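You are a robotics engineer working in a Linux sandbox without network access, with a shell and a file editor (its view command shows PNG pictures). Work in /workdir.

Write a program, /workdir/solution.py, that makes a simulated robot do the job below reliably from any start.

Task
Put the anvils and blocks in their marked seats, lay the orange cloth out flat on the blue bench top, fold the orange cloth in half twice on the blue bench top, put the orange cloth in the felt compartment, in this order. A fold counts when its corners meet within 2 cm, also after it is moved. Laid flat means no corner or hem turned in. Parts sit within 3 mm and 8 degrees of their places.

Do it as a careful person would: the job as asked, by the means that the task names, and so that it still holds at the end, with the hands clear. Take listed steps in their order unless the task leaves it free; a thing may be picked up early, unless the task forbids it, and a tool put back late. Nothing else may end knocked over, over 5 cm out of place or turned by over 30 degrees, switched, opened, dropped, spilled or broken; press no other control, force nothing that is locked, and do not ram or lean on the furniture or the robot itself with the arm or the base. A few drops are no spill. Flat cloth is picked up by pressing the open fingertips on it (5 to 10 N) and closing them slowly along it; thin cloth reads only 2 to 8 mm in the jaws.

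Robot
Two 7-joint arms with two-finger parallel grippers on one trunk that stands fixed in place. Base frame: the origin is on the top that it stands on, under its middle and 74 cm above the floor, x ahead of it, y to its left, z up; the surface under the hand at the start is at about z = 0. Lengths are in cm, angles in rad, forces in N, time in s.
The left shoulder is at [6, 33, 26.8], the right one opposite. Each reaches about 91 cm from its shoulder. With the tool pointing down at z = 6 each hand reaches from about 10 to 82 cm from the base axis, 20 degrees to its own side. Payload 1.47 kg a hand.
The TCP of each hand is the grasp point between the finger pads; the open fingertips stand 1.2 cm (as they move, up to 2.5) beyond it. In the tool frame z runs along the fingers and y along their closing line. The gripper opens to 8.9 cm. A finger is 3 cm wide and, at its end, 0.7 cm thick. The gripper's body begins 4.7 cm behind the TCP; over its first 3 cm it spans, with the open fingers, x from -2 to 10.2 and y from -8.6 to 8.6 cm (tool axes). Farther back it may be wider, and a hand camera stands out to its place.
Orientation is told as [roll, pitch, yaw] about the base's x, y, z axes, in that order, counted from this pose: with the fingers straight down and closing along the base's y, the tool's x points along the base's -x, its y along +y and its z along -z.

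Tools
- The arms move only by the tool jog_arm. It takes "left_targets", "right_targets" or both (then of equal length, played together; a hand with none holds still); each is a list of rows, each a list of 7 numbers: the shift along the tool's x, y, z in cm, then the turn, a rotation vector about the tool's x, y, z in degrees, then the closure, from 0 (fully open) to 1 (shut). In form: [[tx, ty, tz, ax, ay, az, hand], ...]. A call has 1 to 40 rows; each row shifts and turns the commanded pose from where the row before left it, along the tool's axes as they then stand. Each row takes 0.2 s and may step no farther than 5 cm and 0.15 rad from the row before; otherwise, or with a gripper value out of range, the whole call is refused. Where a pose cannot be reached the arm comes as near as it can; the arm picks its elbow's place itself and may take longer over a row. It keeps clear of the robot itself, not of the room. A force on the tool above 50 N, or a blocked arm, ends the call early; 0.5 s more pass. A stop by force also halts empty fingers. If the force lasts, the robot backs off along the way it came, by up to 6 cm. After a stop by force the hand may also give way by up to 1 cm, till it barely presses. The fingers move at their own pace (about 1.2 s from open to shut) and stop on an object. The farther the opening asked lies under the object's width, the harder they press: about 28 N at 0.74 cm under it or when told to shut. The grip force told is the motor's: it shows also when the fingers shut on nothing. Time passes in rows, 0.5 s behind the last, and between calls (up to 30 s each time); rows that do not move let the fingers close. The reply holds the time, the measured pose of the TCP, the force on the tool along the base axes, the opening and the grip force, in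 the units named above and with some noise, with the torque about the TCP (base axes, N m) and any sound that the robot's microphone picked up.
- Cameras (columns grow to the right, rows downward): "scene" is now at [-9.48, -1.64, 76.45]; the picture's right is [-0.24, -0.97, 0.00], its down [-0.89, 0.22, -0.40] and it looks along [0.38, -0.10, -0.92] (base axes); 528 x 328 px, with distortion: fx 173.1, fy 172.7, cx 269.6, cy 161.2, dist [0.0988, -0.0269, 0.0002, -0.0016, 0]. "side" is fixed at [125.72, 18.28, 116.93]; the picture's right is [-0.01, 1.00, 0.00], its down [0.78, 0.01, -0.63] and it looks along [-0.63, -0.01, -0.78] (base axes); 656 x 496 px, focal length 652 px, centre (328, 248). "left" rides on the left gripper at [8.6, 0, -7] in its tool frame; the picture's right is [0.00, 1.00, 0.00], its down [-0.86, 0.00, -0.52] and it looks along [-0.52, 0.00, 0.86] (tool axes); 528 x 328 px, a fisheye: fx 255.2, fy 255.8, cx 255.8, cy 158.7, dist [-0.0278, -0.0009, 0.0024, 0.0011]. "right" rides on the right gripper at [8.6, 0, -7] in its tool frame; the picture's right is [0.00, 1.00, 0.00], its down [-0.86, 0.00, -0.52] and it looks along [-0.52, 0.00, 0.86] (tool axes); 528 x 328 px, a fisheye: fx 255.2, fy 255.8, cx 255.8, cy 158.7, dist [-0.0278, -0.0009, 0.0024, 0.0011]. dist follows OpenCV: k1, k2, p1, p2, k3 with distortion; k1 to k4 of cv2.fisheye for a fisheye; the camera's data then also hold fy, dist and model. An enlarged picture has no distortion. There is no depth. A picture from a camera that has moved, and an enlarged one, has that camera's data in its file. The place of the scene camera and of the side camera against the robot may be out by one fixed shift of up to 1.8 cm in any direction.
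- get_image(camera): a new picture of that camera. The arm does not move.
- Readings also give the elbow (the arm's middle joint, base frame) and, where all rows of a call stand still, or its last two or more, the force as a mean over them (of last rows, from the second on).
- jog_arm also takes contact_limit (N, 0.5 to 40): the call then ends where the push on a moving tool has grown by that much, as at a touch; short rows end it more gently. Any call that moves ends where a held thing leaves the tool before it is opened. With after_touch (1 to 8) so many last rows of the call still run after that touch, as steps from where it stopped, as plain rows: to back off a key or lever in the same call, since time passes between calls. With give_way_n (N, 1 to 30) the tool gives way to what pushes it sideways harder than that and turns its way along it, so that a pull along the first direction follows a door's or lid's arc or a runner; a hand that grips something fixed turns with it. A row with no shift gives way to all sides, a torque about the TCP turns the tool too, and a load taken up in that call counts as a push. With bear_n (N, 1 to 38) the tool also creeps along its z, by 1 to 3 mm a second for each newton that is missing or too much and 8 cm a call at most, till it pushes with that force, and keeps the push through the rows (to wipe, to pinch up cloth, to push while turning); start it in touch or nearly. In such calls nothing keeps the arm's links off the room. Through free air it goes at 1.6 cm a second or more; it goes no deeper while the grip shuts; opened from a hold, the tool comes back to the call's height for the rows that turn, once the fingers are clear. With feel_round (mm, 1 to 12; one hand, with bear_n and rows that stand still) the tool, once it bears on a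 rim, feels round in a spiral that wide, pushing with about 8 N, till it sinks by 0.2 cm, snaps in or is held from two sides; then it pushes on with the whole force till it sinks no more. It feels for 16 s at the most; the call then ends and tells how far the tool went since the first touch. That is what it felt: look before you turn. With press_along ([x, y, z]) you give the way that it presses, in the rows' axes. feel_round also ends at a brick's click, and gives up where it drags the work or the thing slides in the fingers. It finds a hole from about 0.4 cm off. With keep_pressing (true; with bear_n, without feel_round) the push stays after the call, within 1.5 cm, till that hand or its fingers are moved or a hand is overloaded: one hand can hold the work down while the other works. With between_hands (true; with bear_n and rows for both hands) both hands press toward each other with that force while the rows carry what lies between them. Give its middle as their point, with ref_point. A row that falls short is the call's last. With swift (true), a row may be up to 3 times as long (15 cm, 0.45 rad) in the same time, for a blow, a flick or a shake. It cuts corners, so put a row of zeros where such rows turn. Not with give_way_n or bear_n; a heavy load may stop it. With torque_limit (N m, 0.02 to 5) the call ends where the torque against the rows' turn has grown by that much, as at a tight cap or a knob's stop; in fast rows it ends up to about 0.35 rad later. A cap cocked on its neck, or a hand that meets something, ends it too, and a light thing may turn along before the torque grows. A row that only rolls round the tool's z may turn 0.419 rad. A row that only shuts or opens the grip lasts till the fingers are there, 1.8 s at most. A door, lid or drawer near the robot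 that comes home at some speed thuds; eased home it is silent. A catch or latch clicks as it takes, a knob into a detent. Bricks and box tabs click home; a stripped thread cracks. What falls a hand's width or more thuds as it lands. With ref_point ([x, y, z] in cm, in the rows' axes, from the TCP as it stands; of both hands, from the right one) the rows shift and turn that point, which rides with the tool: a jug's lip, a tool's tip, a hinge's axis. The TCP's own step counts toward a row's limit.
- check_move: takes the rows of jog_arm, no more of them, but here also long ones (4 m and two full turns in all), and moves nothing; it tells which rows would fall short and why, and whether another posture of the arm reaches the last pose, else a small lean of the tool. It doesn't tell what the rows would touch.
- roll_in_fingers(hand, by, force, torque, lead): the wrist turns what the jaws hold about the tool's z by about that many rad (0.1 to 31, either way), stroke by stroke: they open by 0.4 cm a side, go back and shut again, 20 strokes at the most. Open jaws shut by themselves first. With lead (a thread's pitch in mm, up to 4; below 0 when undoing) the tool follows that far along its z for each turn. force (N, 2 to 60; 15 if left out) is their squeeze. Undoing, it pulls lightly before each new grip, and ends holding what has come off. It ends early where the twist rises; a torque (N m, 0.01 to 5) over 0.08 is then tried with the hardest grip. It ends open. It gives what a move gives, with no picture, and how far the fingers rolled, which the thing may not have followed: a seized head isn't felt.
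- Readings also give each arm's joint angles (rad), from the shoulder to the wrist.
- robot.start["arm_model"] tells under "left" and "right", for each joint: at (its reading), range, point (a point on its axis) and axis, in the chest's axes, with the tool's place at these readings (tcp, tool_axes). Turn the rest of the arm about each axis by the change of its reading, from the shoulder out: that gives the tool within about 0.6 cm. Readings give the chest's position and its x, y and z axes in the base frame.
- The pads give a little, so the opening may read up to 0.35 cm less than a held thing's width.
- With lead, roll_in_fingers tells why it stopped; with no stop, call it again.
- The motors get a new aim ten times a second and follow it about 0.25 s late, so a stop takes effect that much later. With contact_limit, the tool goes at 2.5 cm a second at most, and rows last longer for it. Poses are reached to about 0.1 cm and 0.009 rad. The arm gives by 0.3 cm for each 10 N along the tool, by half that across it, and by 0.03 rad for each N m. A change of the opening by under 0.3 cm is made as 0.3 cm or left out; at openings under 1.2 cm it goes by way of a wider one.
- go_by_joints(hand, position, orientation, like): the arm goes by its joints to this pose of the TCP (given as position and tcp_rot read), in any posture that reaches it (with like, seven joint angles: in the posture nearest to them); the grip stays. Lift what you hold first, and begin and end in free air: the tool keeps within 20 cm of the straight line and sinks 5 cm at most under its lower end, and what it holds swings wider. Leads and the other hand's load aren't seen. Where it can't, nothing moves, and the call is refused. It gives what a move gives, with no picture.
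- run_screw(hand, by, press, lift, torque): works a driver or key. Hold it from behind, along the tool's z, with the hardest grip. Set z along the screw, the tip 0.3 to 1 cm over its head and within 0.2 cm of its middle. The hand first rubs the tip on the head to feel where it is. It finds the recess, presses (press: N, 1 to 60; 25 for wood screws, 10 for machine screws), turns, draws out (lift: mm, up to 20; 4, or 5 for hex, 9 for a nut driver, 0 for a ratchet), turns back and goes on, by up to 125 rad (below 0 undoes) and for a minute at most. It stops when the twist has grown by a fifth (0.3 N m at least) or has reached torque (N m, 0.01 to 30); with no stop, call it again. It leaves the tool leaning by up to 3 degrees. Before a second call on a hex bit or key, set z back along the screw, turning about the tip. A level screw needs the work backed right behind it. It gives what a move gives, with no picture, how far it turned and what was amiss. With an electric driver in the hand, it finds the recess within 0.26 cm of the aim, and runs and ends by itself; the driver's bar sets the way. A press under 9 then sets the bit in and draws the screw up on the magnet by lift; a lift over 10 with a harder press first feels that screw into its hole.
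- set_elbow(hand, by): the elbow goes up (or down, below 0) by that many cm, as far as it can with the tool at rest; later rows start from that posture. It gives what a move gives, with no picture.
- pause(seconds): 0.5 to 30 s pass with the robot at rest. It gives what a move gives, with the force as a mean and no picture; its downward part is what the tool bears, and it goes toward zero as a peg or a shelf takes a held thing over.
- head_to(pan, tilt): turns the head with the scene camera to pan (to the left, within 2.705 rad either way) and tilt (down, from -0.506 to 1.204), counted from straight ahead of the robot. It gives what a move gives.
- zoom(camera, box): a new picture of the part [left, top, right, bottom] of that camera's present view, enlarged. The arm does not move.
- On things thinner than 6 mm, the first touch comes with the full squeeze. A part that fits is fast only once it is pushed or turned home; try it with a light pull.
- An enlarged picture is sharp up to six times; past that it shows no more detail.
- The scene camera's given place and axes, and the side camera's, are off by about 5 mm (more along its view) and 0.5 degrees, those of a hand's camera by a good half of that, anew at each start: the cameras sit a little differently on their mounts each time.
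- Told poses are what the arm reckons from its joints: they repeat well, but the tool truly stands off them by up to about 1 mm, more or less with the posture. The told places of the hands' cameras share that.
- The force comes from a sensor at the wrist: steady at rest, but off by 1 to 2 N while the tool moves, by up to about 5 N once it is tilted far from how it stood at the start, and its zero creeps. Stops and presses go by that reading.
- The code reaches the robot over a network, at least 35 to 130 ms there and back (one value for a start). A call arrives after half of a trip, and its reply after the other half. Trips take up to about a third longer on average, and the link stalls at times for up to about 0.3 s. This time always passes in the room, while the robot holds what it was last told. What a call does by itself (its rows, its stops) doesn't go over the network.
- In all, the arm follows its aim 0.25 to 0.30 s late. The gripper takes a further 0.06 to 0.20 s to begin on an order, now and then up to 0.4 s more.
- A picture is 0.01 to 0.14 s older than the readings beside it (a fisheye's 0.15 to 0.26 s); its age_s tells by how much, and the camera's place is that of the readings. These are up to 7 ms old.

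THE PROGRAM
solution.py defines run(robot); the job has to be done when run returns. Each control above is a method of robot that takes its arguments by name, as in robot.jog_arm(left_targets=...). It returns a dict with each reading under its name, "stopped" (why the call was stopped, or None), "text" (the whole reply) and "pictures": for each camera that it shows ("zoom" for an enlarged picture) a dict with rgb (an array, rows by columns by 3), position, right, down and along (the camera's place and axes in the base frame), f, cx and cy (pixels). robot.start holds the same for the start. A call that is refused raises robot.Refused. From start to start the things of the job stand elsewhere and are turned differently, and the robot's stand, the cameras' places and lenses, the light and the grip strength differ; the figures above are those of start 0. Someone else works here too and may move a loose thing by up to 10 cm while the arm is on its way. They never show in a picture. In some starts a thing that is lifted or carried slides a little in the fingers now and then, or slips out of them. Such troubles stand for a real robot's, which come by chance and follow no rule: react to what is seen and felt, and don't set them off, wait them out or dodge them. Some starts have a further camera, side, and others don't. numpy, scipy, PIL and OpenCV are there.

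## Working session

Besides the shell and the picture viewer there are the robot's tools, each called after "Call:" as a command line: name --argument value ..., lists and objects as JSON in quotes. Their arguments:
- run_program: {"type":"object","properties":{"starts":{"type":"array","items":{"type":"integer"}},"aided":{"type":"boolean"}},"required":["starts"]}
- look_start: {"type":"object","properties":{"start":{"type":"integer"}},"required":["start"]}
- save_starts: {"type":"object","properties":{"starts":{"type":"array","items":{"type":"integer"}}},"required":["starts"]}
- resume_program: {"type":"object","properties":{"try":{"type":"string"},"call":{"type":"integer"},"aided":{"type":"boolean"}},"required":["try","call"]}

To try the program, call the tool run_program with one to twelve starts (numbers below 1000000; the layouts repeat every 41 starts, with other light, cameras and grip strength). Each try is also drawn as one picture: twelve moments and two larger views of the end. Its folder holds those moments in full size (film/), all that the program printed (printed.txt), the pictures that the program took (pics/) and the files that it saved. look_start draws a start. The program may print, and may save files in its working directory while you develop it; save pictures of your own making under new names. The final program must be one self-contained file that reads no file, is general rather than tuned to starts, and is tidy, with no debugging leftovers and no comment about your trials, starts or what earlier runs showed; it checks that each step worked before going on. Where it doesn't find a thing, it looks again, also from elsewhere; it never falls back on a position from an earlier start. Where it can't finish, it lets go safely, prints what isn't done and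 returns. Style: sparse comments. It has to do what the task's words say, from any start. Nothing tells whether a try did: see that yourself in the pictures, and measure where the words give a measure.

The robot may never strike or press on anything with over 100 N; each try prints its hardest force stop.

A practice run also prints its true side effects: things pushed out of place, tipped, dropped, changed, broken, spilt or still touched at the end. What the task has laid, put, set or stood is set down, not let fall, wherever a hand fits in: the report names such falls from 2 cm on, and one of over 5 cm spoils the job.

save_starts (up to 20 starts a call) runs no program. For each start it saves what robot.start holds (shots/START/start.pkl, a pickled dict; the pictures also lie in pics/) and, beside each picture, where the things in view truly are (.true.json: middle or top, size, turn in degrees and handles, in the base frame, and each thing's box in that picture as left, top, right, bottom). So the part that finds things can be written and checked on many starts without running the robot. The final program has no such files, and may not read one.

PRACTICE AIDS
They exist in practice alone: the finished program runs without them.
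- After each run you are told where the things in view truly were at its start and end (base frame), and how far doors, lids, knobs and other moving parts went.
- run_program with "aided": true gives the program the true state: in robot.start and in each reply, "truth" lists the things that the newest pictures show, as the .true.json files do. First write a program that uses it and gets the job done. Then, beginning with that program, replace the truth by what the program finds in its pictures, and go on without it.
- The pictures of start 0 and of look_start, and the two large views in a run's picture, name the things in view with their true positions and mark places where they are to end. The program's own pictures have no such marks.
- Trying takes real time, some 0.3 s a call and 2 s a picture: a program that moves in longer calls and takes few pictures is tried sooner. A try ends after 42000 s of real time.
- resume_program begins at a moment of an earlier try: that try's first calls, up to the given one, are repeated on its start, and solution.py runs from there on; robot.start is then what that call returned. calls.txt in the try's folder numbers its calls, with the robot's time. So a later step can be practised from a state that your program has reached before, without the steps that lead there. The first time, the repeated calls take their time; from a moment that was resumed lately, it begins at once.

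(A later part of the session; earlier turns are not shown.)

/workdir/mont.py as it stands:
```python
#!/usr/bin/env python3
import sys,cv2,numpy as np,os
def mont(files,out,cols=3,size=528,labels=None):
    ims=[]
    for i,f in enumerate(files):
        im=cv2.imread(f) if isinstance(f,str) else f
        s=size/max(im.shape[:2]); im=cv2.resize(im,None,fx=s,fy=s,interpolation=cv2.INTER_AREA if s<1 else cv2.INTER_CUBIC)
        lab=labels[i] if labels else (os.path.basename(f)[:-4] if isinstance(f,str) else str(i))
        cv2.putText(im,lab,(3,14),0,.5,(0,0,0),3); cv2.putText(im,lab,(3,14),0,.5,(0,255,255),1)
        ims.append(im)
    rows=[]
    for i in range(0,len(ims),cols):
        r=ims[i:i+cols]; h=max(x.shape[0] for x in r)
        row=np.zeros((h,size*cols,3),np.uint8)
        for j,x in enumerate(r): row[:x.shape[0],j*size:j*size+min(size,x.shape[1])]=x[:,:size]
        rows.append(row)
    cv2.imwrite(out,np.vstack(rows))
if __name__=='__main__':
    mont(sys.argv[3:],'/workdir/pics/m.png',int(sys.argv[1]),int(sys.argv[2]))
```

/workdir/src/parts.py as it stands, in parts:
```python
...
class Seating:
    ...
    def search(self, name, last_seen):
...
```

```bash
cd /workdir; python f2.py 33 6 13 20 22 47 54 61 63 88 95 | grep -v -E "pinched|tight|ACT: f1" | cut -c1-120
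```

```text
== 6  6 {'slant': 2.5}
   look#21 near 17.8,-8.0,0.1 d -0.3,1.2,0.1 | far 48.8,-5.8,0.1 d -0.5,0.1,0.4
ACT: f2
   look#22 near 32.8,-25.7,0.1 d -0.6,1.0,0.1 | far 62.9,-16.8,0.1 d -0.7,-0.2,0.3
   hand#23 near 34.2,-29.6,-1.4 d -0.2,-0.8,1.6 | far 64.6,-22.1,0.1 d -0.6,-0.2,0.3
   clasped: 0.23 [0.1 0.4 0.7]
   peek#24 near 15.9,-8.7,32.2 d -0.9,-0.2,1.0 | far 17.0,-9.4,2.3 d 1.3,0.3,0.5
   peek#25 near 45.5,-6.0,14.9 d -0.8,-0.4,0.9 | far 27.0,-7.1,0.1 d 1.9,-0.8,0.0
   corn#26 [26.31 7.83 0. ] 1.27 -0.14 1.04 
   corn#27 [27.11 -7.6 0. ] 0.47 -0.06 0.75 
   peek#28 near 28.9,-6.2,4.4 d -0.9,-0.4,1.0 | far 26.9,-7.0,0.1 d 2.0,-0.9,0.0
   peek#29 near 29.4,-6.5,2.2 d -0.8,-0.1,0.9 | far 27.4,-7.1,0.1 d 1.9,-0.8,0.0
   hand#30 near 27.2,-6.4,0.1 d 0.1,0.3,0.5 | far 27.3,-7.0,0.1 d 1.9,-0.9,0.0
   fron#31 near 26.5,-6.8,0.1 d 0.5,0.3,0.6 | far 26.6,-7.3,0.1 d 1.9,-0.6,0.0
   look#32 near 26.5,-6.8,0.1 d 0.5,0.3,0.6 | far 26.6,-7.3,0.1 d 1.9,-0.6,0.0
ACT: st
   look#33 near 24.6,-24.7,0.2 d 0.5,0.4,0.7 | far 24.6,-25.0,0.1 d 1.9,-0.5,0.0
   hand#34 near 25.6,-29.8,-1.0 d 0.3,0.0,1.1 | far 25.5,-30.0,-1.3 d 1.8,0.3,-0.5
   clasped: 0.31 [0.2 1.2 3.8]
   peek#35 near 32.6,-20.5,29.3 d 0.3,0.2,-0.5 | far 32.5,-20.5,29.3 d 1.7,-0.4,-1.6
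   peek#36 near -6.6,9.0,23.9 d -0.3,0.2,-0.5 | far -6.7,8.8,23.9 d 0.6,1.8,-1.5
   peek#37 near 5.9,-3.6,5.9 d -0.2,0.2,-0.4 | far 5.9,-3.8,5.9 d 0.7,1.7,-1.5
   hand#38 near 7.6,-5.6,2.0 d -0.4,0.8,0.4 | far 7.9,-5.7,1.9 d 0.8,1.6,0.0
   fron#39 near 7.6,-5.6,2.0 d -0.4,0.8,0.4 | far 7.9,-5.7,1.9 d 0.8,1.6,0.0
   look#40 near 7.6,-5.6,2.0 d -0.4,0.8,0.4 | far 7.9,-5.7,1.9 d 0.8,1.6,0.0
== 13  13 {'slant': 2.5}
   look#19 near 16.0,-6.5,0.1 d 0.4,0.6,0.1 | far 47.2,-5.8,0.1 d 0.2,0.4,0.5
ACT: f2
   look#20 near 32.5,-25.3,0.1 d 0.2,0.7,0.1 | far 62.4,-15.5,0.1 d 0.2,0.5,0.5
   hand#21 near 34.1,-29.5,-1.4 d 1.0,-1.2,1.7 | far 64.3,-21.2,0.1 d 0.2,0.6,0.5
   clasped: 0.23 [ 0.9 -0.2  1.3]
   peek#22 near 15.8,-8.0,32.3 d -0.5,-1.7,0.6 | far 17.1,-9.9,2.8 d 1.1,0.6,-0.3
   peek#23 near 45.3,-5.7,14.8 d -0.5,-1.8,0.6 | far 27.9,-6.7,0.3 d 0.6,-0.8,-0.2
   corn#24 [27.43 8.26 0. ] 0.04 0.25 0.92 
   corn#25 [27.94 -7.73 0. ] -0.47 -0.05 0.87 
   peek#26 near 29.6,-5.7,4.5 d -0.3,-1.8,0.7 | far 28.0,-6.8,0.3 d 0.6,-0.8,-0.2
   peek#27 near 30.2,-5.8,2.2 d -0.4,-1.7,0.7 | far 28.5,-7.3,0.3 d 0.6,-0.8,-0.2
   hand#28 near 27.3,-6.8,0.1 d 0.6,-0.2,0.5 | far 28.3,-7.4,0.3 d 0.6,-0.7,-0.2
   fron#29 near 27.1,-7.2,0.1 d 0.7,-0.3,0.4 | far 28.2,-7.7,0.2 d 0.6,-0.6,-0.1
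   look#30 near 27.1,-7.2,0.1 d 0.7,-0.3,0.4 | far 28.2,-7.7,0.2 d 0.6,-0.6,-0.1
ACT: st
   look#31 near 24.7,-24.5,0.1 d 0.6,-0.4,0.4 | far 25.7,-24.9,0.2 d 0.8,-0.5,-0.1
   hand#32 near 25.4,-29.6,-0.8 d 0.7,-0.6,0.5 | far 26.6,-30.1,-0.7 d 0.7,0.7,-1.2
   clasped: 0.32 [ 1.  -0.1  3.6]
   peek#33 near 32.6,-20.1,29.3 d 0.7,-0.4,-0.1 | far 33.5,-20.8,28.9 d 0.4,0.0,-0.5
   peek#34 near -7.1,8.9,23.7 d 0.6,0.8,-0.1 | far -6.4,9.8,23.2 d 0.3,0.6,-0.4
   peek#35 near 5.6,-3.8,5.8 d 0.5,0.8,0.0 | far 6.4,-2.8,5.4 d 0.3,0.5,-0.4
   hand#36 near 7.5,-5.5,1.9 d 0.1,1.0,0.6 | far 7.9,-4.6,2.1 d 0.4,0.5,-0.2
   fron#37 near 7.5,-5.5,1.9 d 0.1,1.0,0.6 | far 7.9,-4.6,2.1 d 0.4,0.5,-0.2
   look#38 near 7.5,-5.5,1.9 d 0.1,1.0,0.6 | far 7.9,-4.6,2.1 d 0.4,0.5,-0.2
== 20  20 {'slant': 2.5}
   look#22 near 16.8,-6.4,0.1 d -0.2,0.6,0.0 | far 48.0,-6.8,0.1 d -0.7,0.7,0.9
ACT: f2
   look#23 near 32.8,-25.5,0.1 d -0.4,0.7,0.1 | far 63.2,-16.7,0.1 d -0.9,0.4,0.9
   hand#24 near 34.3,-29.6,-1.6 d 0.0,-1.0,1.6 | far 64.9,-22.1,0.1 d -0.8,0.4,0.9
   clasped: 0.25 [-0.3  0.  -0.1]
   peek#25 near 16.1,-9.1,32.1 d -0.9,-0.8,1.0 | far 17.3,-11.3,2.5 d 2.0,0.1,1.0
   peek#26 near 45.6,-6.5,14.5 d -0.9,-0.9,1.0 | far 26.6,-8.6,1.1 d 1.9,-1.1,-1.0
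   corn#27 [25.27 5.96 0. ] 2.23 -1.97 1.09 
   corn#28 [25.82 -9.68 0. ] 1.69 1.83 -0.01 
   peek#29 near 28.0,-8.4,4.2 d -0.9,-0.9,1.0 | far 26.1,-8.6,1.1 d 1.9,-1.1,-1.0
   peek#30 near 28.4,-8.5,1.8 d -0.8,-0.8,1.0 | far 26.1,-8.6,0.2 d 1.9,-1.2,-0.1
   hand#31 near 26.4,-9.3,0.1 d -0.3,0.3,0.5 | far 26.0,-8.6,0.1 d 1.9,-1.2,0.0
   fron#32 near 25.5,-9.5,0.1 d -0.2,0.2,0.6 | far 25.1,-8.8,0.1 d 2.0,-1.2,0.0
   look#33 near 25.5,-9.5,0.1 d -0.2,0.2,0.6 | far 25.1,-8.8,0.1 d 2.0,-1.2,0.0
ACT: st
   look#34 near 24.8,-25.4,0.1 d -0.3,0.2,0.6 | far 24.2,-24.5,0.1 d 2.0,-0.9,0.0
   hand#35 near 25.9,-29.4,-1.7 d -0.5,-0.9,1.0 | far 24.9,-29.3,-0.7 d 2.3,0.4,-1.3
   clasped: 0.32 [0.1 0.7 2.4]
   peek#36 near 33.0,-20.8,29.2 d -0.2,0.1,0.1 | far 32.1,-20.0,28.7 d 2.1,-0.2,-2.2
   peek#37 near -6.1,9.6,23.5 d -0.4,-0.3,0.1 | far -7.2,8.8,23.1 d 0.5,2.1,-2.3
   peek#38 near 6.5,-3.2,5.9 d -0.5,-0.2,0.0 | far 5.5,-3.9,5.4 d 0.5,2.1,-2.2
   hand#39 near 7.9,-4.7,2.7 d -0.4,-0.1,0.7 | far 7.0,-5.3,2.9 d 0.3,2.4,-1.0
   fron#40 near 7.9,-4.7,2.7 d -0.4,-0.1,0.7 | far 7.0,-5.3,2.9 d 0.3,2.4,-1.0
   look#41 near 7.9,-4.7,2.7 d -0.4,-0.1,0.7 | far 7.0,-5.3,2.9 d 0.3,2.4,-1.0
== 22  22 {'slant': 0}
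   look#21 near 26.7,-7.2,0.1 d 0.1,1.1,0.1 | far 58.0,-6.1,0.1 d 0.2,0.8,0.1
ACT: f2
   look#22 near 42.2,-25.4,0.1 d -0.1,1.1,0.1 | far 72.6,-16.3,0.1 d -0.2,0.7,0.1
   hand#23 near 43.6,-29.4,-1.4 d 0.4,-0.6,1.7 | far 74.3,-21.8,0.1 d -0.2,0.7,0.1
   clasped: 0.68 [-3.1  0.7 -2.5]
   look#24 near 42.2,-25.0,0.1 d -0.2,0.6,0.6 | far 72.2,-16.9,0.1 d -0.1,0.8,0.1
   hand#25 near 43.4,-28.8,-1.4 d 0.2,-1.2,1.1 | far 73.9,-21.8,0.1 d -0.1,0.6,0.1
   clasped: 0.24 [-3.1  0.8 -0.4]
   peek#26 near 25.5,-5.3,32.2 d -0.7,-1.3,0.9 | far 27.7,-8.1,2.9 d 0.4,0.3,-0.3
   peek#27 near 55.2,-5.5,15.0 d -0.7,-1.3,0.9 | far 37.9,-8.4,0.2 d 0.2,-0.2,-0.1
   corn#28 [37.56 7.4 0. ] -0.10 -0.54 0.36 
   corn#29 [37.68 -8.56 0. ] -0.23 0.68 0.65 
   peek#30 near 39.3,-6.3,4.6 d -0.8,-1.2,0.9 | far 37.8,-8.4,0.2 d 0.2,-0.3,-0.1
   peek#31 near 39.8,-6.5,2.3 d -0.8,-1.2,0.9 | far 37.6,-8.7,0.3 d 0.2,-0.2,-0.2
   hand#32 near 37.3,-7.2,0.2 d 0.3,-0.2,0.5 | far 37.5,-8.7,0.1 d 0.3,-0.2,0.0
   fron#33 near 35.1,-7.7,0.2 d 0.7,0.0,0.4 | far 35.5,-8.8,0.1 d 0.3,-0.3,0.0
   look#34 near 35.1,-7.7,0.2 d 0.7,0.0,0.4 | far 35.5,-8.8,0.1 d 0.3,-0.3,0.0
ACT: st
   look#35 near 34.5,-24.2,0.2 d 0.7,0.2,0.3 | far 35.0,-25.2,0.1 d 0.2,-0.2,0.0
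   hand#36 near 35.3,-29.7,-0.3 d 0.6,0.2,0.3 | far 35.7,-30.4,-0.8 d 0.1,1.2,-0.8
   clasped: 0.33 [-2.3  0.7 -0.2]
   peek#37 near 42.2,-20.3,23.1 d 0.7,-0.1,-0.5 | far 42.7,-20.9,23.5 d 0.2,0.8,-1.7
   TROUBLE: the cloth did not get t
   look#38 near 43.5,-18.5,3.6 d 10.6,6.4,-3.5 | far 46.8,-22.2,4.4 d -1.2,0.5,-0.8
== 47  -1 {'slant': 2.5}
   look#33 near 17.9,-6.7,0.1 d -0.2,0.5,0.2 | far 48.7,-6.7,0.1 d -0.3,0.9,1.0
ACT: f2
   look#34 near 33.2,-25.2,0.1 d -0.3,0.4,0.2 | far 63.2,-16.5,0.1 d -0.8,0.6,1.0
   hand#35 near 34.7,-29.2,-1.6 d 0.2,-1.6,1.5 | far 65.0,-21.7,0.1 d -0.9,0.6,1.0
   clasped: 0.25 [1.  0.7 0.2]
   peek#36 near 16.3,-8.5,31.7 d -0.9,-1.5,1.0 | far 17.7,-9.5,2.0 d 0.5,0.8,0.3
   peek#37 near 45.9,-6.0,14.1 d -0.9,-1.5,1.0 | far 26.9,-7.2,0.6 d 0.8,0.0,-0.5
   corn#38 [26.27 8.06 0. ] 1.34 0.17 0.54 
   corn#39 [26.11 -7.92 0. ] 1.50 0.11 0.44 
   peek#40 near 28.4,-6.3,3.9 d -0.9,-1.5,1.0 | far 26.6,-7.0,0.7 d 0.9,-0.1,-0.6
   peek#41 near 29.0,-6.6,1.6 d -1.0,-1.3,1.0 | far 27.2,-7.3,0.5 d 0.8,0.0,-0.4
   hand#42 near 26.9,-7.5,0.1 d 0.1,0.0,0.8 | far 27.0,-7.0,0.2 d 0.8,-0.3,-0.1
   fron#43 near 26.4,-7.5,0.1 d 0.2,-0.2,0.9 | far 26.3,-7.3,0.1 d 0.8,-0.1,0.0
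   look#44 near 26.4,-7.5,0.1 d 0.2,-0.2,0.9 | far 26.3,-7.3,0.1 d 0.8,-0.1,0.0
ACT: st
== 54  -1 {'slant': 2.5}
   look#21 near 16.6,-6.8,0.1 d 0.4,0.8,0.1 | far 47.7,-7.0,0.1 d 0.0,0.8,0.1
ACT: f2
   look#22 near 32.0,-25.6,0.1 d 0.2,0.7,0.1 | far 62.4,-16.6,0.1 d -0.3,0.7,0.1
   hand#23 near 33.5,-29.6,-1.6 d 0.5,-1.1,1.8 | far 64.0,-22.0,0.1 d -0.3,0.7,0.1
   clasped: 0.25 [-0.9  0.7  1.7]
   peek#24 near 16.0,-8.6,32.4 d -0.7,-1.5,0.8 | far 17.8,-10.7,2.7 d 0.5,0.6,-0.1
   peek#25 near 45.3,-6.1,14.8 d -0.7,-1.4,0.8 | far 26.8,-7.0,0.2 d 0.9,-0.5,-0.1
   corn#26 [26.96 8.25 0. ] 0.45 0.54 0.55 
   corn#27 [26.56 -7.34 0. ] 0.85 -0.62 0.68 
   peek#28 near 28.4,-5.7,4.4 d -0.7,-1.6,0.7 | far 26.8,-7.0,0.2 d 0.9,-0.6,-0.1
   peek#29 near 29.0,-6.0,2.2 d -0.8,-1.5,0.8 | far 27.5,-6.9,0.2 d 0.9,-0.5,-0.1
   hand#30 near 26.5,-6.5,0.1 d 0.6,0.4,0.3 | far 27.6,-6.8,0.1 d 0.8,-0.6,0.0
   fron#31 near 26.6,-6.5,0.1 d 0.3,-0.1,0.2 | far 27.7,-6.9,0.1 d 0.7,-0.5,0.0
   look#32 near 26.6,-6.5,0.1 d 0.3,-0.1,0.2 | far 27.7,-6.9,0.1 d 0.7,-0.5,0.0
ACT: st
   look#33 near 24.5,-24.9,0.1 d 0.4,-0.3,0.3 | far 25.5,-24.9,0.1 d 0.9,-0.2,0.0
   hand#34 near 25.4,-29.9,-1.2 d 0.4,-0.6,0.3 | far 26.5,-30.1,-1.1 d 0.7,0.9,-0.7
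   clasped: 0.33 [-0.5  0.   2.9]
   peek#35 near 32.3,-20.2,29.5 d 0.6,-0.4,0.1 | far 33.1,-20.5,28.8 d 0.7,-0.1,-0.5
   peek#36 near -7.0,8.8,23.7 d 0.5,0.6,0.1 | far -6.6,9.6,23.0 d 0.4,0.8,-0.5
   peek#37 near 5.6,-3.9,5.9 d 0.5,0.6,0.1 | far 6.1,-3.1,5.2 d 0.3,0.8,-0.5
   hand#38 near 7.4,-5.5,1.9 d 0.2,0.6,0.4 | far 7.4,-4.7,1.9 d 0.6,0.7,0.0
   fron#39 near 7.4,-5.5,1.9 d 0.2,0.6,0.4 | far 7.4,-4.7,1.9 d 0.6,0.7,0.0
   look#40 near 7.4,-5.5,1.9 d 0.2,0.6,0.4 | far 7.4,-4.7,1.9 d 0.6,0.7,0.0
== 61  -1 {'slant': 2.5}
   look#18 near 16.3,-7.5,0.1 d 0.6,1.0,0.1 | far 47.8,-6.4,0.1 d 0.3,0.9,0.0
ACT: f2
   look#19 near 32.9,-25.8,0.1 d 0.3,1.0,0.1 | far 62.3,-14.0,0.1 d 0.1,0.7,0.0
   hand#20 near 34.7,-29.8,-1.3 d 0.7,-0.6,1.6 | far 64.4,-19.3,0.1 d 0.2,0.7,0.0
   clasped: 0.20 [-0.6 -0.6  0.8]
   peek#21 near 15.1,-10.0,32.6 d 0.4,0.2,-0.2 | far 17.3,-9.8,2.0 d 0.2,0.6,-0.2
   peek#22 near 44.9,-7.5,15.2 d 0.4,0.3,-0.2 | far 26.7,-7.4,0.1 d 0.9,-1.0,0.0
   corn#23 [25.5 7.4 0. ] 2.02 -0.43 1.20 
   corn#24 [26.38 -8.37 0. ] 1.14 0.40 1.13 
   peek#25 near 27.8,-8.1,5.0 d 0.2,0.3,-0.3 | far 26.6,-7.5,0.1 d 1.0,-0.9,0.0
   peek#26 near 28.2,-8.2,2.8 d 0.3,0.3,-0.3 | far 27.1,-7.5,0.1 d 1.0,-0.9,0.0
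   hand#27 near 26.8,-8.0,0.1 d 0.4,0.2,0.2 | far 27.0,-7.6,0.1 d 1.0,-0.8,0.0
   fron#28 near 25.8,-8.2,0.1 d 0.5,0.2,0.2 | far 25.6,-7.8,0.1 d 1.1,-0.8,0.0
   look#29 near 25.8,-8.2,0.1 d 0.5,0.2,0.2 | far 25.6,-7.8,0.1 d 1.1,-0.8,0.0
ACT: st
   look#30 near 25.2,-24.6,0.1 d 0.5,0.0,0.2 | far 25.0,-24.1,0.1 d 1.1,-0.7,0.0
   hand#31 near 26.4,-29.6,-1.6 d 0.5,-0.4,0.5 | far 26.1,-29.3,-1.3 d 1.1,-0.4,-0.4
   clasped: 0.32 [-0.5  0.2  3.4]
   peek#32 near 33.1,-20.3,28.2 d 0.8,-0.4,-0.1 | far 32.6,-19.8,27.9 d 1.0,-0.8,-0.2
   TROUBLE: the cloth did not get t
   look#33 near 28.5,0.3,2.0 d 2.1,1.1,-1.6 | far 23.7,-3.6,4.7 d 1.5,-1.1,-0.4
== 63  -1 {'slant': 2.5}
   look#27 near 27.5,-6.7,0.1 d -0.3,0.5,0.2 | far 58.6,-7.4,0.1 d -0.1,0.9,0.1
ACT: f2
   look#28 near 42.9,-25.8,0.1 d -0.4,0.5,0.2 | far 73.0,-16.7,0.1 d -0.5,0.9,0.1
   hand#29 near 44.2,-29.5,-1.5 d 0.0,-1.5,1.6 | far 74.6,-22.1,0.1 d -0.5,0.7,0.2
   clasped: 0.24 [ 0.8  0.6 -0.3]
   peek#30 near 26.5,-8.7,31.9 d -1.0,-1.2,1.1 | far 28.2,-10.9,2.3 d -0.2,0.3,0.8
   peek#31 near 55.8,-6.2,14.2 d -1.0,-1.2,1.1 | far 37.2,-8.8,0.1 d 1.4,-0.5,0.0
   corn#32 [35.88 6.75 0. ] 1.67 -1.15 1.06 
   corn#33 [36.89 -8.81 0. ] 0.66 0.97 0.96 
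   peek#34 near 39.1,-7.3,4.0 d -0.9,-1.3,1.1 | far 37.3,-8.9,0.1 d 1.2,-0.3,0.0
   peek#35 near 39.5,-7.4,1.7 d -1.0,-1.2,1.1 | far 37.6,-8.9,0.2 d 1.1,-0.4,-0.1
   hand#36 near 37.9,-7.2,0.2 d -0.5,-0.9,1.4 | far 37.4,-8.9,0.2 d 1.3,-0.4,-0.1
   fron#37 near 37.4,-7.4,0.2 d -0.6,-1.2,1.2 | far 36.9,-9.1,0.2 d 1.2,-0.3,-0.1
   look#38 near 37.4,-7.4,0.2 d -0.6,-1.2,1.2 | far 36.9,-9.1,0.2 d 1.2,-0.3,-0.1
ACT: st
   look#39 near 35.2,-23.7,0.2 d -0.3,-1.5,1.1 | far 35.0,-25.4,0.2 d 1.3,-0.3,-0.1
   hand#40 near 36.1,-29.0,-0.2 d -0.2,-1.7,0.7 | far 35.8,-30.6,-0.7 d 1.2,0.6,-0.9
   clasped: 0.32 [1.4 0.5 1.7]
   peek#41 near 43.0,-20.1,20.7 d -0.2,-0.8,1.6 | far 42.6,-20.9,22.2 d 1.2,-0.4,-0.8
   TROUBLE: the cloth did not get t
   look#42 near 50.8,-14.4,1.2 d 1.1,2.5,-1.1 | far 48.7,-14.6,0.9 d -1.9,-8.9,1.3
== 88  -1 {'slant': 2.5}
   look#27 near 18.2,-6.9,0.1 d -0.3,0.6,0.1 | far 49.4,-6.3,0.1 d -1.1,0.7,0.9
ACT: f2
   look#28 near 32.6,-25.5,0.1 d -0.5,0.5,0.1 | far 62.7,-16.6,0.1 d -1.2,0.3,0.9
   hand#29 near 34.0,-29.3,-1.6 d -0.1,-1.5,1.6 | far 64.4,-22.1,0.1 d -1.2,0.3,0.9
   clasped: 0.19 [ 0.2  0.4 -0.4]
   peek#30 near 16.0,-8.5,31.9 d -1.1,-1.0,1.2 | far 17.3,-10.3,2.2 d 1.0,-0.2,1.3
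   peek#31 near 45.6,-5.8,14.3 d -1.1,-1.2,1.2 | far 26.9,-8.5,0.2 d 1.8,-0.7,-0.1
   corn#32 [25.53 6.54 0. ] 1.88 -1.45 1.08 
   corn#33 [26.91 -9.39 0. ] 0.50 1.78 1.15 
   peek#34 near 29.0,-7.7,4.2 d -1.0,-1.1,1.1 | far 26.8,-8.3,0.2 d 1.8,-0.9,-0.1
   peek#35 near 29.4,-7.8,1.8 d -0.9,-1.1,1.2 | far 26.9,-8.3,0.1 d 1.8,-0.9,0.0
   hand#36 near 28.1,-7.9,0.3 d -1.0,-0.7,1.2 | far 27.0,-8.4,0.1 d 1.7,-0.8,0.0
   fron#37 near 27.1,-8.1,0.2 d -0.7,-0.8,1.5 | far 26.2,-8.7,0.1 d 1.6,-0.7,0.0
   look#38 near 27.1,-8.1,0.2 d -0.7,-0.8,1.5 | far 26.2,-8.7,0.1 d 1.6,-0.7,0.0
ACT: st
   look#39 near 25.5,-23.9,0.2 d -0.7,-1.3,1.2 | far 24.4,-24.5,0.1 d 1.7,-0.7,0.0
   hand#40 near 26.5,-28.9,-0.5 d -0.9,-1.5,0.2 | far 25.2,-29.4,-0.8 d 1.9,0.6,-1.1
   clasped: 0.31 [0.1 0.5 2.6]
   peek#41 near 33.2,-20.0,27.8 d -0.4,-0.6,1.6 | far 32.1,-19.9,28.8 d 1.7,0.0,-2.2
== 95  -1 {'slant': 2.5}
   look#28 near 17.8,-6.9,0.1 d -1.2,2.6,0.0 | far 48.2,-6.3,1.2 d -0.3,0.3,-0.2
ACT: f2
   look#29 near 33.4,-25.4,0.1 d -1.5,1.8,0.1 | far 63.0,-16.3,1.2 d -0.4,0.0,-0.3
   hand#30 near 35.0,-29.9,-1.6 d -1.2,0.4,1.5 | far 64.9,-21.6,1.2 d -0.5,0.0,-0.3
   clasped: 0.20 [0.4 0.5 0.2]
   peek#31 near 16.1,-10.0,32.1 d -0.8,1.5,0.8 | far 17.7,-11.2,2.1 d -0.9,0.9,0.2
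   peek#32 near 45.8,-7.4,14.6 d -0.7,1.6,0.8 | far 25.7,-9.3,0.1 d 2.3,-0.8,0.0
   corn#33 [24. 5.73 0. ] 3.63 -2.19 1.10 
ACT: re
   peek#34 near 16.1,-10.1,32.2 d -0.7,1.6,0.7 | far 17.7,-11.4,2.1 d -0.7,0.8,0.3
   peek#35 near 45.7,-7.3,14.7 d -0.8,1.5,0.7 | far 25.5,-9.0,0.1 d 2.2,-0.6,0.0
   corn#36 [24.22 6.28 0. ] 3.41 -1.64 1.02 
   corn#37 [25.23 -9.43 0. ] 2.40 1.65 0.74 
   peek#38 near 27.3,-9.2,4.5 d -0.8,1.5,0.7 | far 25.4,-8.9,0.1 d 2.0,-0.6,0.0
   peek#39 near 27.8,-9.3,2.1 d -0.8,1.5,0.7 | far 25.8,-9.0,0.1 d 2.2,-0.5,0.0
   hand#40 near 26.6,-9.7,0.6 d -0.9,1.6,0.2 | far 25.5,-9.0,0.1 d 2.3,-0.6,0.0
   fron#41 near 25.8,-9.9,0.7 d -1.1,1.7,0.2 | far 24.7,-9.3,0.1 d 2.4,-0.4,0.0
   look#42 near 25.8,-9.9,0.7 d -1.1,1.7,0.2 | far 24.7,-9.3,0.1 d 2.4,-0.4,0.0
ACT: st
   look#43 near 25.6,-25.1,0.6 d -1.0,1.7,0.3 | far 24.6,-24.5,0.1 d 2.3,-0.5,0.0
   hand#44 near 26.5,-29.9,-1.6 d -0.9,0.8,1.6 | far 25.5,-28.9,-1.6 d 2.3,-0.7,-0.2
```

```bash
cd /workdir; for s in 22 61 63 102; do echo == $s; grep -B3 -A1 "out of reach" runs/033_start$s/log.txt | cut -c1-420 | grep -v "hand:" | head -8; done; grep -h waiting runs/033_start*/log.txt | cut -c1-150;  grep -E "corner|peek" runs/033_start102/log.txt | sed -n 15,27p | cut -c1-220
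```

```text
== 22
[360 3460] jog: {'right': ([67.08, -4.59,  1.02])}  
[360 3460] clasped: 0.33 [-2.3  0.7 -0.2]
[363 3513] jog: {'left': ([40.84, 28.59, 28.06])}  
[366 3560] jog: {'right': ([65.44,  7.12, 22.79])}  ['right hand out of reach, approached as far as the arm can: row 13 (row 13: joint 1 at its end (1 is at the shoulder); short by 1.7 cm and 0.017 rad)']
[366 3561] peek: #37 0.33 [-0.7  0.1 -1.3] ([[42.2, -20.3, 23.1], [42.7, -20.9, 23.5], [42.9, -20.1, 21.8], [42.9, -20.4, 22.6]], 23.5, 0.11)
[367 3574] jog: {'right': ([65.45,  7.16, 23.28])}  ['right hand out of reach, approached as far as the arm can: row 1 (row 1: joint 1 at its end (1 is at the shoulder); short by 1.6 cm and 0.0 rad)']
[367 3574] TROUBLE: the cloth did not get to the felt
--
== 61
[289 2739] jog: {'right': ([67.77, -4.22,  1.07])}  
[289 2739] clasped: 0.32 [-0.5  0.2  3.4]
[292 2788] jog: {'left': ([40.76, 28.44, 28.  ])}  
[296 2850] jog: {'right': ([65.52,  7.53, 28.02])}  ['right hand out of reach, approached as far as the arm can: row 15 (row 15: the arm is stretched; short by 0.9 cm and 0.0 rad)']
[296 2852] peek: #32 0.32 [ 0.1 -1.  -0.3] ([[33.1, -20.3, 28.2], [32.6, -19.8, 27.9], [33.6, -20.6, 27.7], [33.9, -20.7, 28.1]], 28.2, 0.1)
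--
[404 4229] jog: {'left': ([52.48, 41.15,  3.77]), 'right': ([33.28, 19.29,  3.87])}  
[404 4229] pinched: [0.28, 0.2] [0.0, 0.0]
== 63
[384 4018] jog: {'right': ([67.32, -4.42,  0.96])}  
[384 4018] clasped: 0.32 [1.4 0.5 1.7]
[387 4110] jog: {'left': ([40.45, 28.7 , 28.06])}  
[390 4183] jog: {'right': ([65.19,  7.36, 21.84])}  ['right hand out of reach, approached as far as the arm can: row 12 (row 12: joint 1 at its end (1 is at the shoulder); short by 0.6 cm and 0.0 rad)']
[390 4186] peek: #41 0.32 [ 0.7  0.6 -0.7] ([[42.8, -20.9, 22.3], [43.0, -20.1, 20.7], [42.6, -20.9, 22.2], [43.8, -21.3, 21.4]], 22.3, 0.08)
[391 4199] jog: {'right': ([65.24,  7.26, 22.35])}  ['right hand out of reach, approached as far as the arm can: row 1 (row 1: joint 1 at its end (1 is at the shoulder); short by 1.1 cm and 0.0 rad)']
[391 4199] TROUBLE: the cloth did not get to the felt
--
== 102
[282 2830] peek: #31 [0.16, 0.24] ([[44.3, -6.7, 15.9], [26.6, -5.9, 0.1], [26.4, -4.1, 0.1], [45.0, -7.0, 15.3]], 16.0, 0.23)
[282 2833] corner: #32 left [26.61  1.71  0.  ] 0.87 -6.24 1.22 ([[44.3, -6.7, 15.9], [26.6, -5.9, 0.1], [26.4, -4.1, 0.1], [45.0, -7.0, 15.3]], 16.0, 0.23)
[282 2833] ACT: re
[285 2889] jog: {'left': ([60.6 , 40.28,  3.95]), 'right': ([66.98, 29.04,  5.05])}  ['right hand out of reach, approached as far as the arm can: row 7 (row 7: the arm is stretched; short by 0.7 cm and 0.0 rad)']
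[285 2889] TROUBLE: the cloth's free end would not lie straight
--
[393 4246] jog: {'left': ([79.95, 12.01, 32.03]), 'right': ([61.87, -7.73, 32.42])}  
[393 4248] peek: #43 [0.19, 0.19] ([[17.9, -29.6, 28.9], [19.4, -29.8, 3.2], [50.0, -28.3, 3.7], [49.2, -29.9, 30.0]], 31.7, 0.1)
[228 2030] waiting: [-0.8 -0.3 -0.7] [0.33, 1.115, -0.026, 1.351, 2.044, 0.908, -0.944] [ 0.01 -0.01 -0.11]
[387 3892] waiting: [ 1.9 -0.1 -1.3] [2.845, -1.496, -2.068, 1.325, 0.974, 0.26, -0.831] [0.02 0.   0.07]
[222 1856] waiting: [ 0.7 -0.2  0.3] [0.377, 1.112, -0.082, 1.358, 2.115, 0.918, -0.941] [-0.1   0.03  0.  ]
[297 2769] waiting: [ 0.9 -0.3  0.5] [0.077, 1.251, 0.054, 1.101, 1.304, 1.375, -0.764] [ 0.06 -0.01  0.  ]
[273 2229] waiting: [-0.3 -0.3 -0.4] [0.422, 1.094, -0.136, 1.4, 2.183, 0.937, -0.951] [-0.09 -0.02 -0.01]
[352 3155] waiting: [ 0.2  0.2 -0.1] [0.045, 1.246, 0.101, 1.119, 1.264, 1.36, -0.764] [-0.11 -0.08  0.06]
[234 2032] waiting: [-3.2  0.4 -2.6] [2.766, -1.606, -1.897, 1.405, 0.946, 0.073, -0.942] [-0.   -0.06  0.09]
[269 2309] waiting: [-3.3  0.5 -2.5] [2.747, -1.637, -1.855, 1.421, 0.986, 0.028, -1.014] [ 0.03 -0.    0.07]
[345 3227] waiting: [-2.3  0.4 -2.7] [2.662, -1.592, -2.046, 1.22, 0.143, 0.934, -0.367] [-0.05  0.04  0.06]
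[350 3425] waiting: [1.3 0.5 0.2] [2.702, -1.78, -1.827, 1.489, 0.028, -0.028, -0.215] [-0.03 -0.04  0.05]
[241 2310] waiting: [-1.1  0.6  0.2] [0.614, 1.124, -0.405, 1.456, 2.353, 1.075, -0.871] [-0.01 -0.03 -0.07]
[320 3330] waiting: [-0.8  0.1  0.7] [0.225, 1.285, -0.23, 1.058, 1.531, 1.534, -0.761] [0.01 0.1  0.06]
[232 2089] waiting: [0.1 0.3 0.7] [0.641, 1.148, -0.447, 1.426, 2.361, 1.089, -0.834] [-0.05 -0.01  0.07]
[309 2992] waiting: [0.4 0.6 0.9] [0.188, 1.26, -0.154, 1.098, 1.487, 1.485, -0.785] [-0.06  0.02  0.03]
[204 1706] waiting: [-0.7 -1.1  0.6] [0.206, 1.152, 0.154, 1.285, 1.878, 0.829, -0.934] [0.02 0.05 0.1 ]
[279 2641] waiting: [-0.2 -0.7 -0.1] [-0.082, 1.349, 0.38, 0.997, 0.96, 1.281, -0.661] [ 0.11 -0.04  0.  ]
[292 2839] waiting: [ 0.8  0.4 -0.6] [2.779, -1.585, -1.918, 1.393, 1.023, 0.093, -0.99] [0.03 0.01 0.05]
[369 3781] waiting: [ 0.8  0.7 -0.3] [2.71, -1.585, -2.073, 1.145, 0.169, 1.002, -0.375] [0.07 0.08 0.12]
[298 2857] waiting: [ 0.3  0.4 -0.5] [0.583, 1.133, -0.368, 1.415, 2.309, 1.052, -0.859] [ 0.03 -0.04 -0.09]
[377 3862] waiting: [ 0.3  0.1 -0.4] [0.131, 1.265, -0.049, 1.077, 1.386, 1.442, -0.763] [-0.01 -0.03  0.06]
[320 3051] waiting: [0.4 0.4 0. ] [2.704, -1.761, -1.827, 1.487, 0.154, -0.01, -0.326] [ 0.03 -0.07  0.05]
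[403 4104] waiting: [ 0.6  0.3 -0.3] [0.15, 1.283, -0.089, 1.044, 1.408, 1.468, -0.75] [ 0.09 -0.01  0.  ]
[263 2580] peek: #25 [0.16, 0.24] ([[44.2, -6.7, 15.8], [26.9, -6.0, 0.1], [26.5, -3.8, 0.1], [44.9, -6.9, 15.2]], 15.8, 0.22)
[263 2582] corner: #26 left [27.08  1.66  0.  ] 0.40 -6.30 1.42 ([[44.2, -6.7, 15.8], [26.9, -6.0, 0.1], [26.5, -3.8, 0.1], [44.9, -6.9, 15.2]], 15.8, 0.22)
[268 2645] peek: #27 [0.16, 0.24] ([[14.6, -9.2, 33.3], [16.5, -10.1, 2.7], [16.4, -7.3, 2.2], [15.3, -9.5, 32.7]], 33.3, 0.1)
[272 2696] peek: #28 [0.16, 0.24] ([[44.1, -6.9, 15.8], [26.8, -6.2, 0.1], [26.5, -3.8, 0.1], [44.8, -7.2, 15.2]], 15.8, 0.22)
[272 2699] corner: #29 left [27.03  1.62  0.  ] 0.44 -6.34 1.29 ([[44.1, -6.9, 15.8], [26.8, -6.2, 0.1], [26.5, -3.8, 0.1], [44.8, -7.2, 15.2]], 15.8, 0.22)
[278 2766] peek: #30 [0.16, 0.24] ([[14.7, -9.2, 33.4], [16.9, -9.8, 2.8], [16.4, -7.3, 2.2], [15.4, -9.4, 32.8]], 33.4, 0.1)
[282 2830] peek: #31 [0.16, 0.24] ([[44.3, -6.7, 15.9], [26.6, -5.9, 0.1], [26.4, -4.1, 0.1], [45.0, -7.0, 15.3]], 16.0, 0.23)
[282 2833] corner: #32 left [26.61  1.71  0.  ] 0.87 -6.24 1.22 ([[44.3, -6.7, 15.9], [26.6, -5.9, 0.1], [26.4, -4.1, 0.1], [45.0, -7.0, 15.3]], 16.0, 0.23)
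[306 3165] peek: #34 [0.24, 0.19] ([[44.8, 16.3, 35.5], [20.3, 15.4, 29.6], [33.8, 10.1, 9.6], [49.1, 15.4, 30.0]], 35.5, 0.25)
[312 3286] peek: #35 [0.24, 0.19] ([[43.2, -12.9, 6.6], [17.1, -13.8, 1.2], [34.6, -1.2, 0.1], [47.7, -13.8, 1.2]], 6.6, 0.41)
[335 3545] peek: #37 [1.08, 0.19] ([[44.7, 12.1, 33.4], [19.9, 12.2, 30.3], [19.1, 11.9, 5.1], [42.8, 19.4, 5.3]], 33.9, 0.1)
[341 3617] peek: #38 [0.24, 0.19] ([[46.3, -13.0, 4.0], [19.7, -13.8, 1.2], [18.1, 13.2, 0.2], [49.1, 12.9, 1.2]], 4.4, 0.83)
[364 3847] peek: #40 [0.19, 0.19] ([[16.3, -25.5, 3.6], [16.3, -23.6, 28.6], [46.5, -19.0, 28.6], [45.8, -20.5, 3.7]], 31.6, 0.1)
```

```bash
cd /workdir; cat helds.py dev.py; python helds.py 33 5 330 6:32 13:30 20:33 22:34 47:44 54:32 61:29 63:38 88:38 95:42
```

```text
"""helds.py run cols size s:n,n,n ..."""
from dev import *
import cv2
run,cols,size=map(int,sys.argv[1:4]); ims=[]
for a in sys.argv[4:]:
    s,ns=a.split(':')
    for n in ns.split(','):
        f=glob.glob(f'runs/{run:03d}_start{s}/d{int(n):03d}_*.pkl')
        im=cv2.resize(pickle.load(open(f[0],'rb'))['view']['rgb'][...,::-1],(size,size),interpolation=cv2.INTER_AREA) if f else np.zeros((size,size,3),np.uint8)
        cv2.putText(im,f'{s}#{n}',(2,12),0,.45,(0,255,255),1); ims.append(im)
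ims+=[np.zeros_like(ims[0])]*(-len(ims)%cols)
cv2.imwrite('pics/m.png',np.vstack([np.hstack(ims[i:i+cols]) for i in range(0,len(ims),cols)]))
import pickle,glob,sys,time,numpy as np
np.set_printoptions(precision=3,suppress=True,linewidth=200)
from mont import mont
def load_src(g,*names):
    for n in names: exec(compile(open(f'/workdir/src/{n}.py').read(),f'/workdir/src/{n}.py','exec'),g)
def data(s,run='006'):
    d=pickle.load(open(f'/workdir/runs/{run}_start{s}/data.pkl','rb'))
    d['T']={t['name']:t for t in d['truth']}
    return d
S=[0,1,2,3,4,7,9,11,12,13,15,22]
DEVSRC='''
def mkview(l,mount=Pose()):
    return View(l['pic'],mount,[x.placed(Pose(*l['tool'])) for x in gripper_solids(l.get('width',8.9))])
def draw(view,items,up=1,crop=None):
    im=cv2.resize(view.rgb[...,::-1],None,fx=up,fy=up,interpolation=cv2.INTER_CUBIC)
    for shape,pose in items:
        p=view.project(pose(shape.outline(pose.inv()(view.pose.p))[0])) if hasattr(shape,'outline') else view.project(pose(shape))
        for q in (p+.5)*up-.5:
            if np.all(np.abs(q)<1e4): cv2.circle(im,tuple(np.round(q*8).astype(int).tolist()),6,(0,0,255),-1,cv2.LINE_AA,3)
    if crop is not None:
        c=view.project(crop[0])*up; r=crop[1]*view.f[0]/norm(crop[0]-view.pose.p)*up
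        im=cv2.getRectSubPix(im,(int(2*r),int(2*r)),tuple(map(float,c)))
    return im
'''
DEVSRC+='''
def unplain(x):
    if isinstance(x,dict):
        if x.get('kind')=='pose': return Pose(x['p'],x['R'])
        if x.get('kind')=='view':
            v=View.__new__(View); v.rgb=x['rgb']; v.tone=None; v.told=unplain(x['told']); v.pose=unplain(x['pose']); v.f=x['f']; v.centre=x['centre']; v.lens=x['lens']
            v.size=np.array(v.rgb.shape[1::-1]); v.fingers=[Solid(h,unplain(p),r) for h,p,r in x['fingers']]; return v
        return {k:unplain(v) for k,v in x.items()}
    if isinstance(x,list): return [unplain(v) for v in x]
    return x
def kept(run,s,n):
    f=glob.glob(f'/workdir/runs/{run:03d}_start{s}/d{n:03d}_*.pkl' if isinstance(n,int) else f'/workdir/runs/{run:03d}_start{s}/d*_{n}.pkl')
    return unplain(pickle.load(open(f[0],'rb'))) if isinstance(n,int) else [unplain(pickle.load(open(g,'rb'))) for g in sorted(f)]
'''
```

View /workdir/pics/m.png

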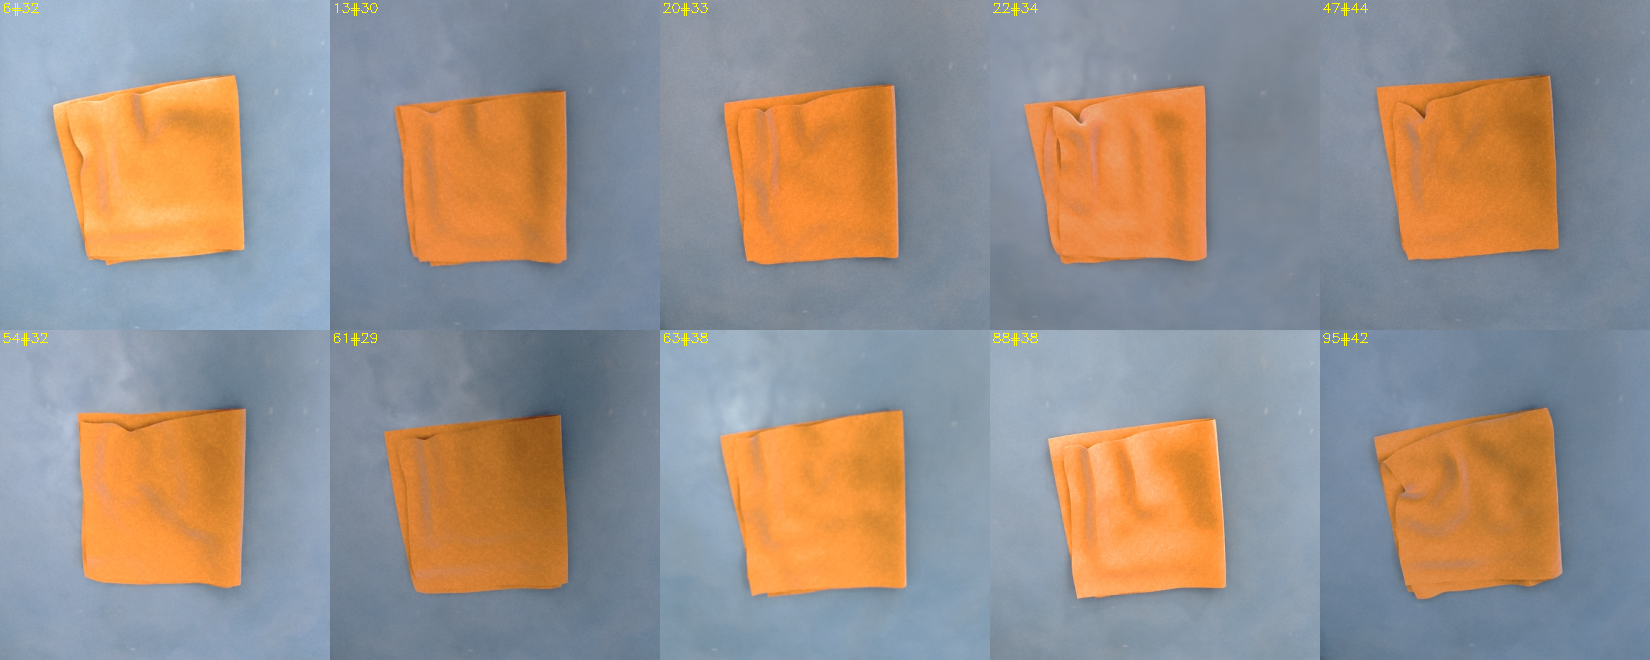

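```bash
cd /workdir; cat > f0.py <<'E'
"""corner states at the looks before fold 1, and after it"""
import sys,re,numpy as np,ast
for s in sys.argv[2:]:
    L=[l.split('] ',1)[-1] for l in open(f'runs/{int(sys.argv[1]):03d}_start{s}/log.txt').read().split('\n') if ' jog:' not in l]
    i=next(k for k,t in enumerate(L) if t.startswith('ACT: f1'))
    looks=[k for k,t in enumerate(L) if t.startswith('look')]
    ks=[k for k in looks if k<i][-2:]+[k for k in looks if k>i][:1]
    print(s)
    for k in ks:
        C=ast.literal_eval(re.search(r'\((\[\[.*?\]\]), ',L[k])[1]); act=next((t for t in L[k:] if t.startswith('ACT')),'')[5:8]
        print('  ',L[k].split()[1],C,act)
E
python f0.py 33 6 13 20 22 47 54 61 63 88 95 102 104 | tr -d ' ' ; python helds.py 33 6 300 6:19,20,31,39 13:17,18,29,37 20:20,21,32,40 22:19,20,33 47:31,32,43 54:19,20,31,39 61:17,28
```

```text
6
#10[[50.7,-2.8,1.1],[21.4,-10.9,0.4],[20.6,19.4,0.1],[50.2,16.1,0.9]]He
#13[[18.8,-14.5,0.2],[18.4,16.9,0.2],[49.7,17.6,0.1],[49.9,-13.7,1.0]]f1
#21[[17.5,-6.8,0.2],[17.8,-8.0,0.1],[48.8,-5.8,0.1],[48.3,-5.7,0.5]]f2
13
#10[[51.7,-12.8,1.1],[20.6,-14.3,0.2],[18.7,16.3,0.1],[48.8,17.4,0.2]]i[
#11[[51.7,-12.8,1.1],[20.6,-14.3,0.2],[18.7,16.3,0.1],[49.5,17.6,0.3]]f1
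#19[[47.4,-5.4,0.6],[16.4,-5.9,0.2],[16.0,-6.5,0.1],[47.2,-5.8,0.1]]f2
20
#13[[18.0,-10.8,0.1],[18.8,20.0,0.1],[45.5,18.1,0.9],[47.5,-10.4,1.2]]i[
#14[[19.2,-9.4,0.1],[20.5,21.1,0.1],[50.8,20.0,2.0],[49.9,-10.9,0.9]]f1
#22[[16.6,-5.8,0.1],[16.8,-6.4,0.1],[48.0,-6.8,0.1],[47.3,-6.1,1.0]]f2
22
#10[[27.7,-15.0,0.4],[29.7,16.2,0.1],[59.7,13.5,1.1],[58.4,-15.1,0.1]]He
#13[[28.1,16.6,0.1],[59.0,16.9,0.1],[59.4,-14.2,0.1],[28.2,-14.1,0.1]]f1
#21[[26.7,-7.2,0.1],[58.0,-6.1,0.1],[58.2,-5.3,0.2],[26.8,-6.1,0.2]]f2
47
#24[[17.7,-14.3,0.4],[18.2,16.6,0.1],[49.4,16.1,0.1],[47.5,-12.7,1.0]]i[
#25[[17.7,-14.3,0.4],[18.3,16.5,0.1],[49.4,16.1,0.1],[47.9,-13.5,1.0]]f1
#33[[17.7,-6.2,0.3],[17.9,-6.7,0.1],[48.7,-6.7,0.1],[48.4,-5.8,1.1]]f2
54
#10[[45.4,-0.7,0.3],[45.6,-18.5,0.1],[20.8,-17.9,0.1],[26.2,12.4,0.4]]R+e
#13[[49.0,-14.5,0.5],[18.2,-14.6,0.1],[18.0,16.2,0.1],[49.1,16.4,0.2]]f1
#21[[47.7,-6.2,0.2],[17.0,-6.0,0.2],[16.6,-6.8,0.1],[47.7,-7.0,0.1]]f2
61
#7[[15.9,3.4,0.2],[47.2,6.7,0.1],[49.3,-11.8,3.9],[20.4,-8.7,1.1]]R+e
#10[[18.5,16.6,0.1],[49.4,16.1,0.1],[49.9,-14.8,0.3],[18.4,-14.5,0.1]]f1
#18[[16.3,-7.5,0.1],[47.8,-6.4,0.1],[48.1,-5.5,0.1],[16.9,-6.5,0.2]]f2
63
#16[[59.3,-16.3,1.1],[28.6,-17.7,0.1],[27.4,11.9,0.2],[55.5,5.0,0.1]]He
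#19[[27.0,-14.7,0.6],[27.3,15.8,0.1],[58.3,16.2,0.4],[57.4,-14.4,0.1]]f1
#27[[27.2,-6.2,0.3],[27.5,-6.7,0.1],[58.6,-7.4,0.1],[58.5,-6.5,0.2]]f2
88
#16[[55.9,-6.2,0.2],[25.9,-13.8,0.1],[18.5,15.8,0.1],[45.9,17.9,0.5]]He
#19[[17.6,-14.8,0.2],[17.9,16.1,0.1],[49.0,16.6,0.1],[47.4,-13.6,1.2]]f1
#27[[17.9,-6.3,0.2],[18.2,-6.9,0.1],[49.4,-6.3,0.1],[48.3,-5.6,1.0]]f2
95
#17[[19.0,14.3,0.2],[19.6,-13.5,0.1],[50.8,-12.8,0.1],[44.6,12.5,0.1]]He
#20[[46.8,17.7,0.1],[18.5,15.9,0.1],[20.2,-15.0,0.1],[51.5,-12.7,0.1]]f1
#28[[48.2,-6.3,1.2],[17.8,-6.9,0.1],[16.6,-4.3,0.1],[47.9,-6.0,1.0]]f2
102
#10[[16.0,6.0,0.2],[46.2,10.4,0.5],[49.1,-15.1,0.1],[23.1,-10.6,0.2]]R+e
#13[[17.9,16.4,0.1],[48.8,16.9,0.1],[49.4,-14.4,0.1],[18.9,-14.2,0.1]]f1
#21[[15.7,-6.9,0.1],[46.7,-6.4,0.1],[47.1,-5.9,0.2],[16.5,-6.3,0.2]]f2
104
#25[[27.7,-13.4,0.5],[28.9,17.7,0.1],[57.3,13.4,0.1],[58.4,-13.7,0.1]]i[
#26[[28.1,-12.4,0.6],[29.9,18.2,0.1],[60.6,17.1,0.1],[58.5,-13.7,0.1]]f1
#34[[27.6,-6.4,0.5],[28.1,-6.7,0.1],[58.9,-6.8,0.2],[58.7,-6.5,0.3]]f2
```

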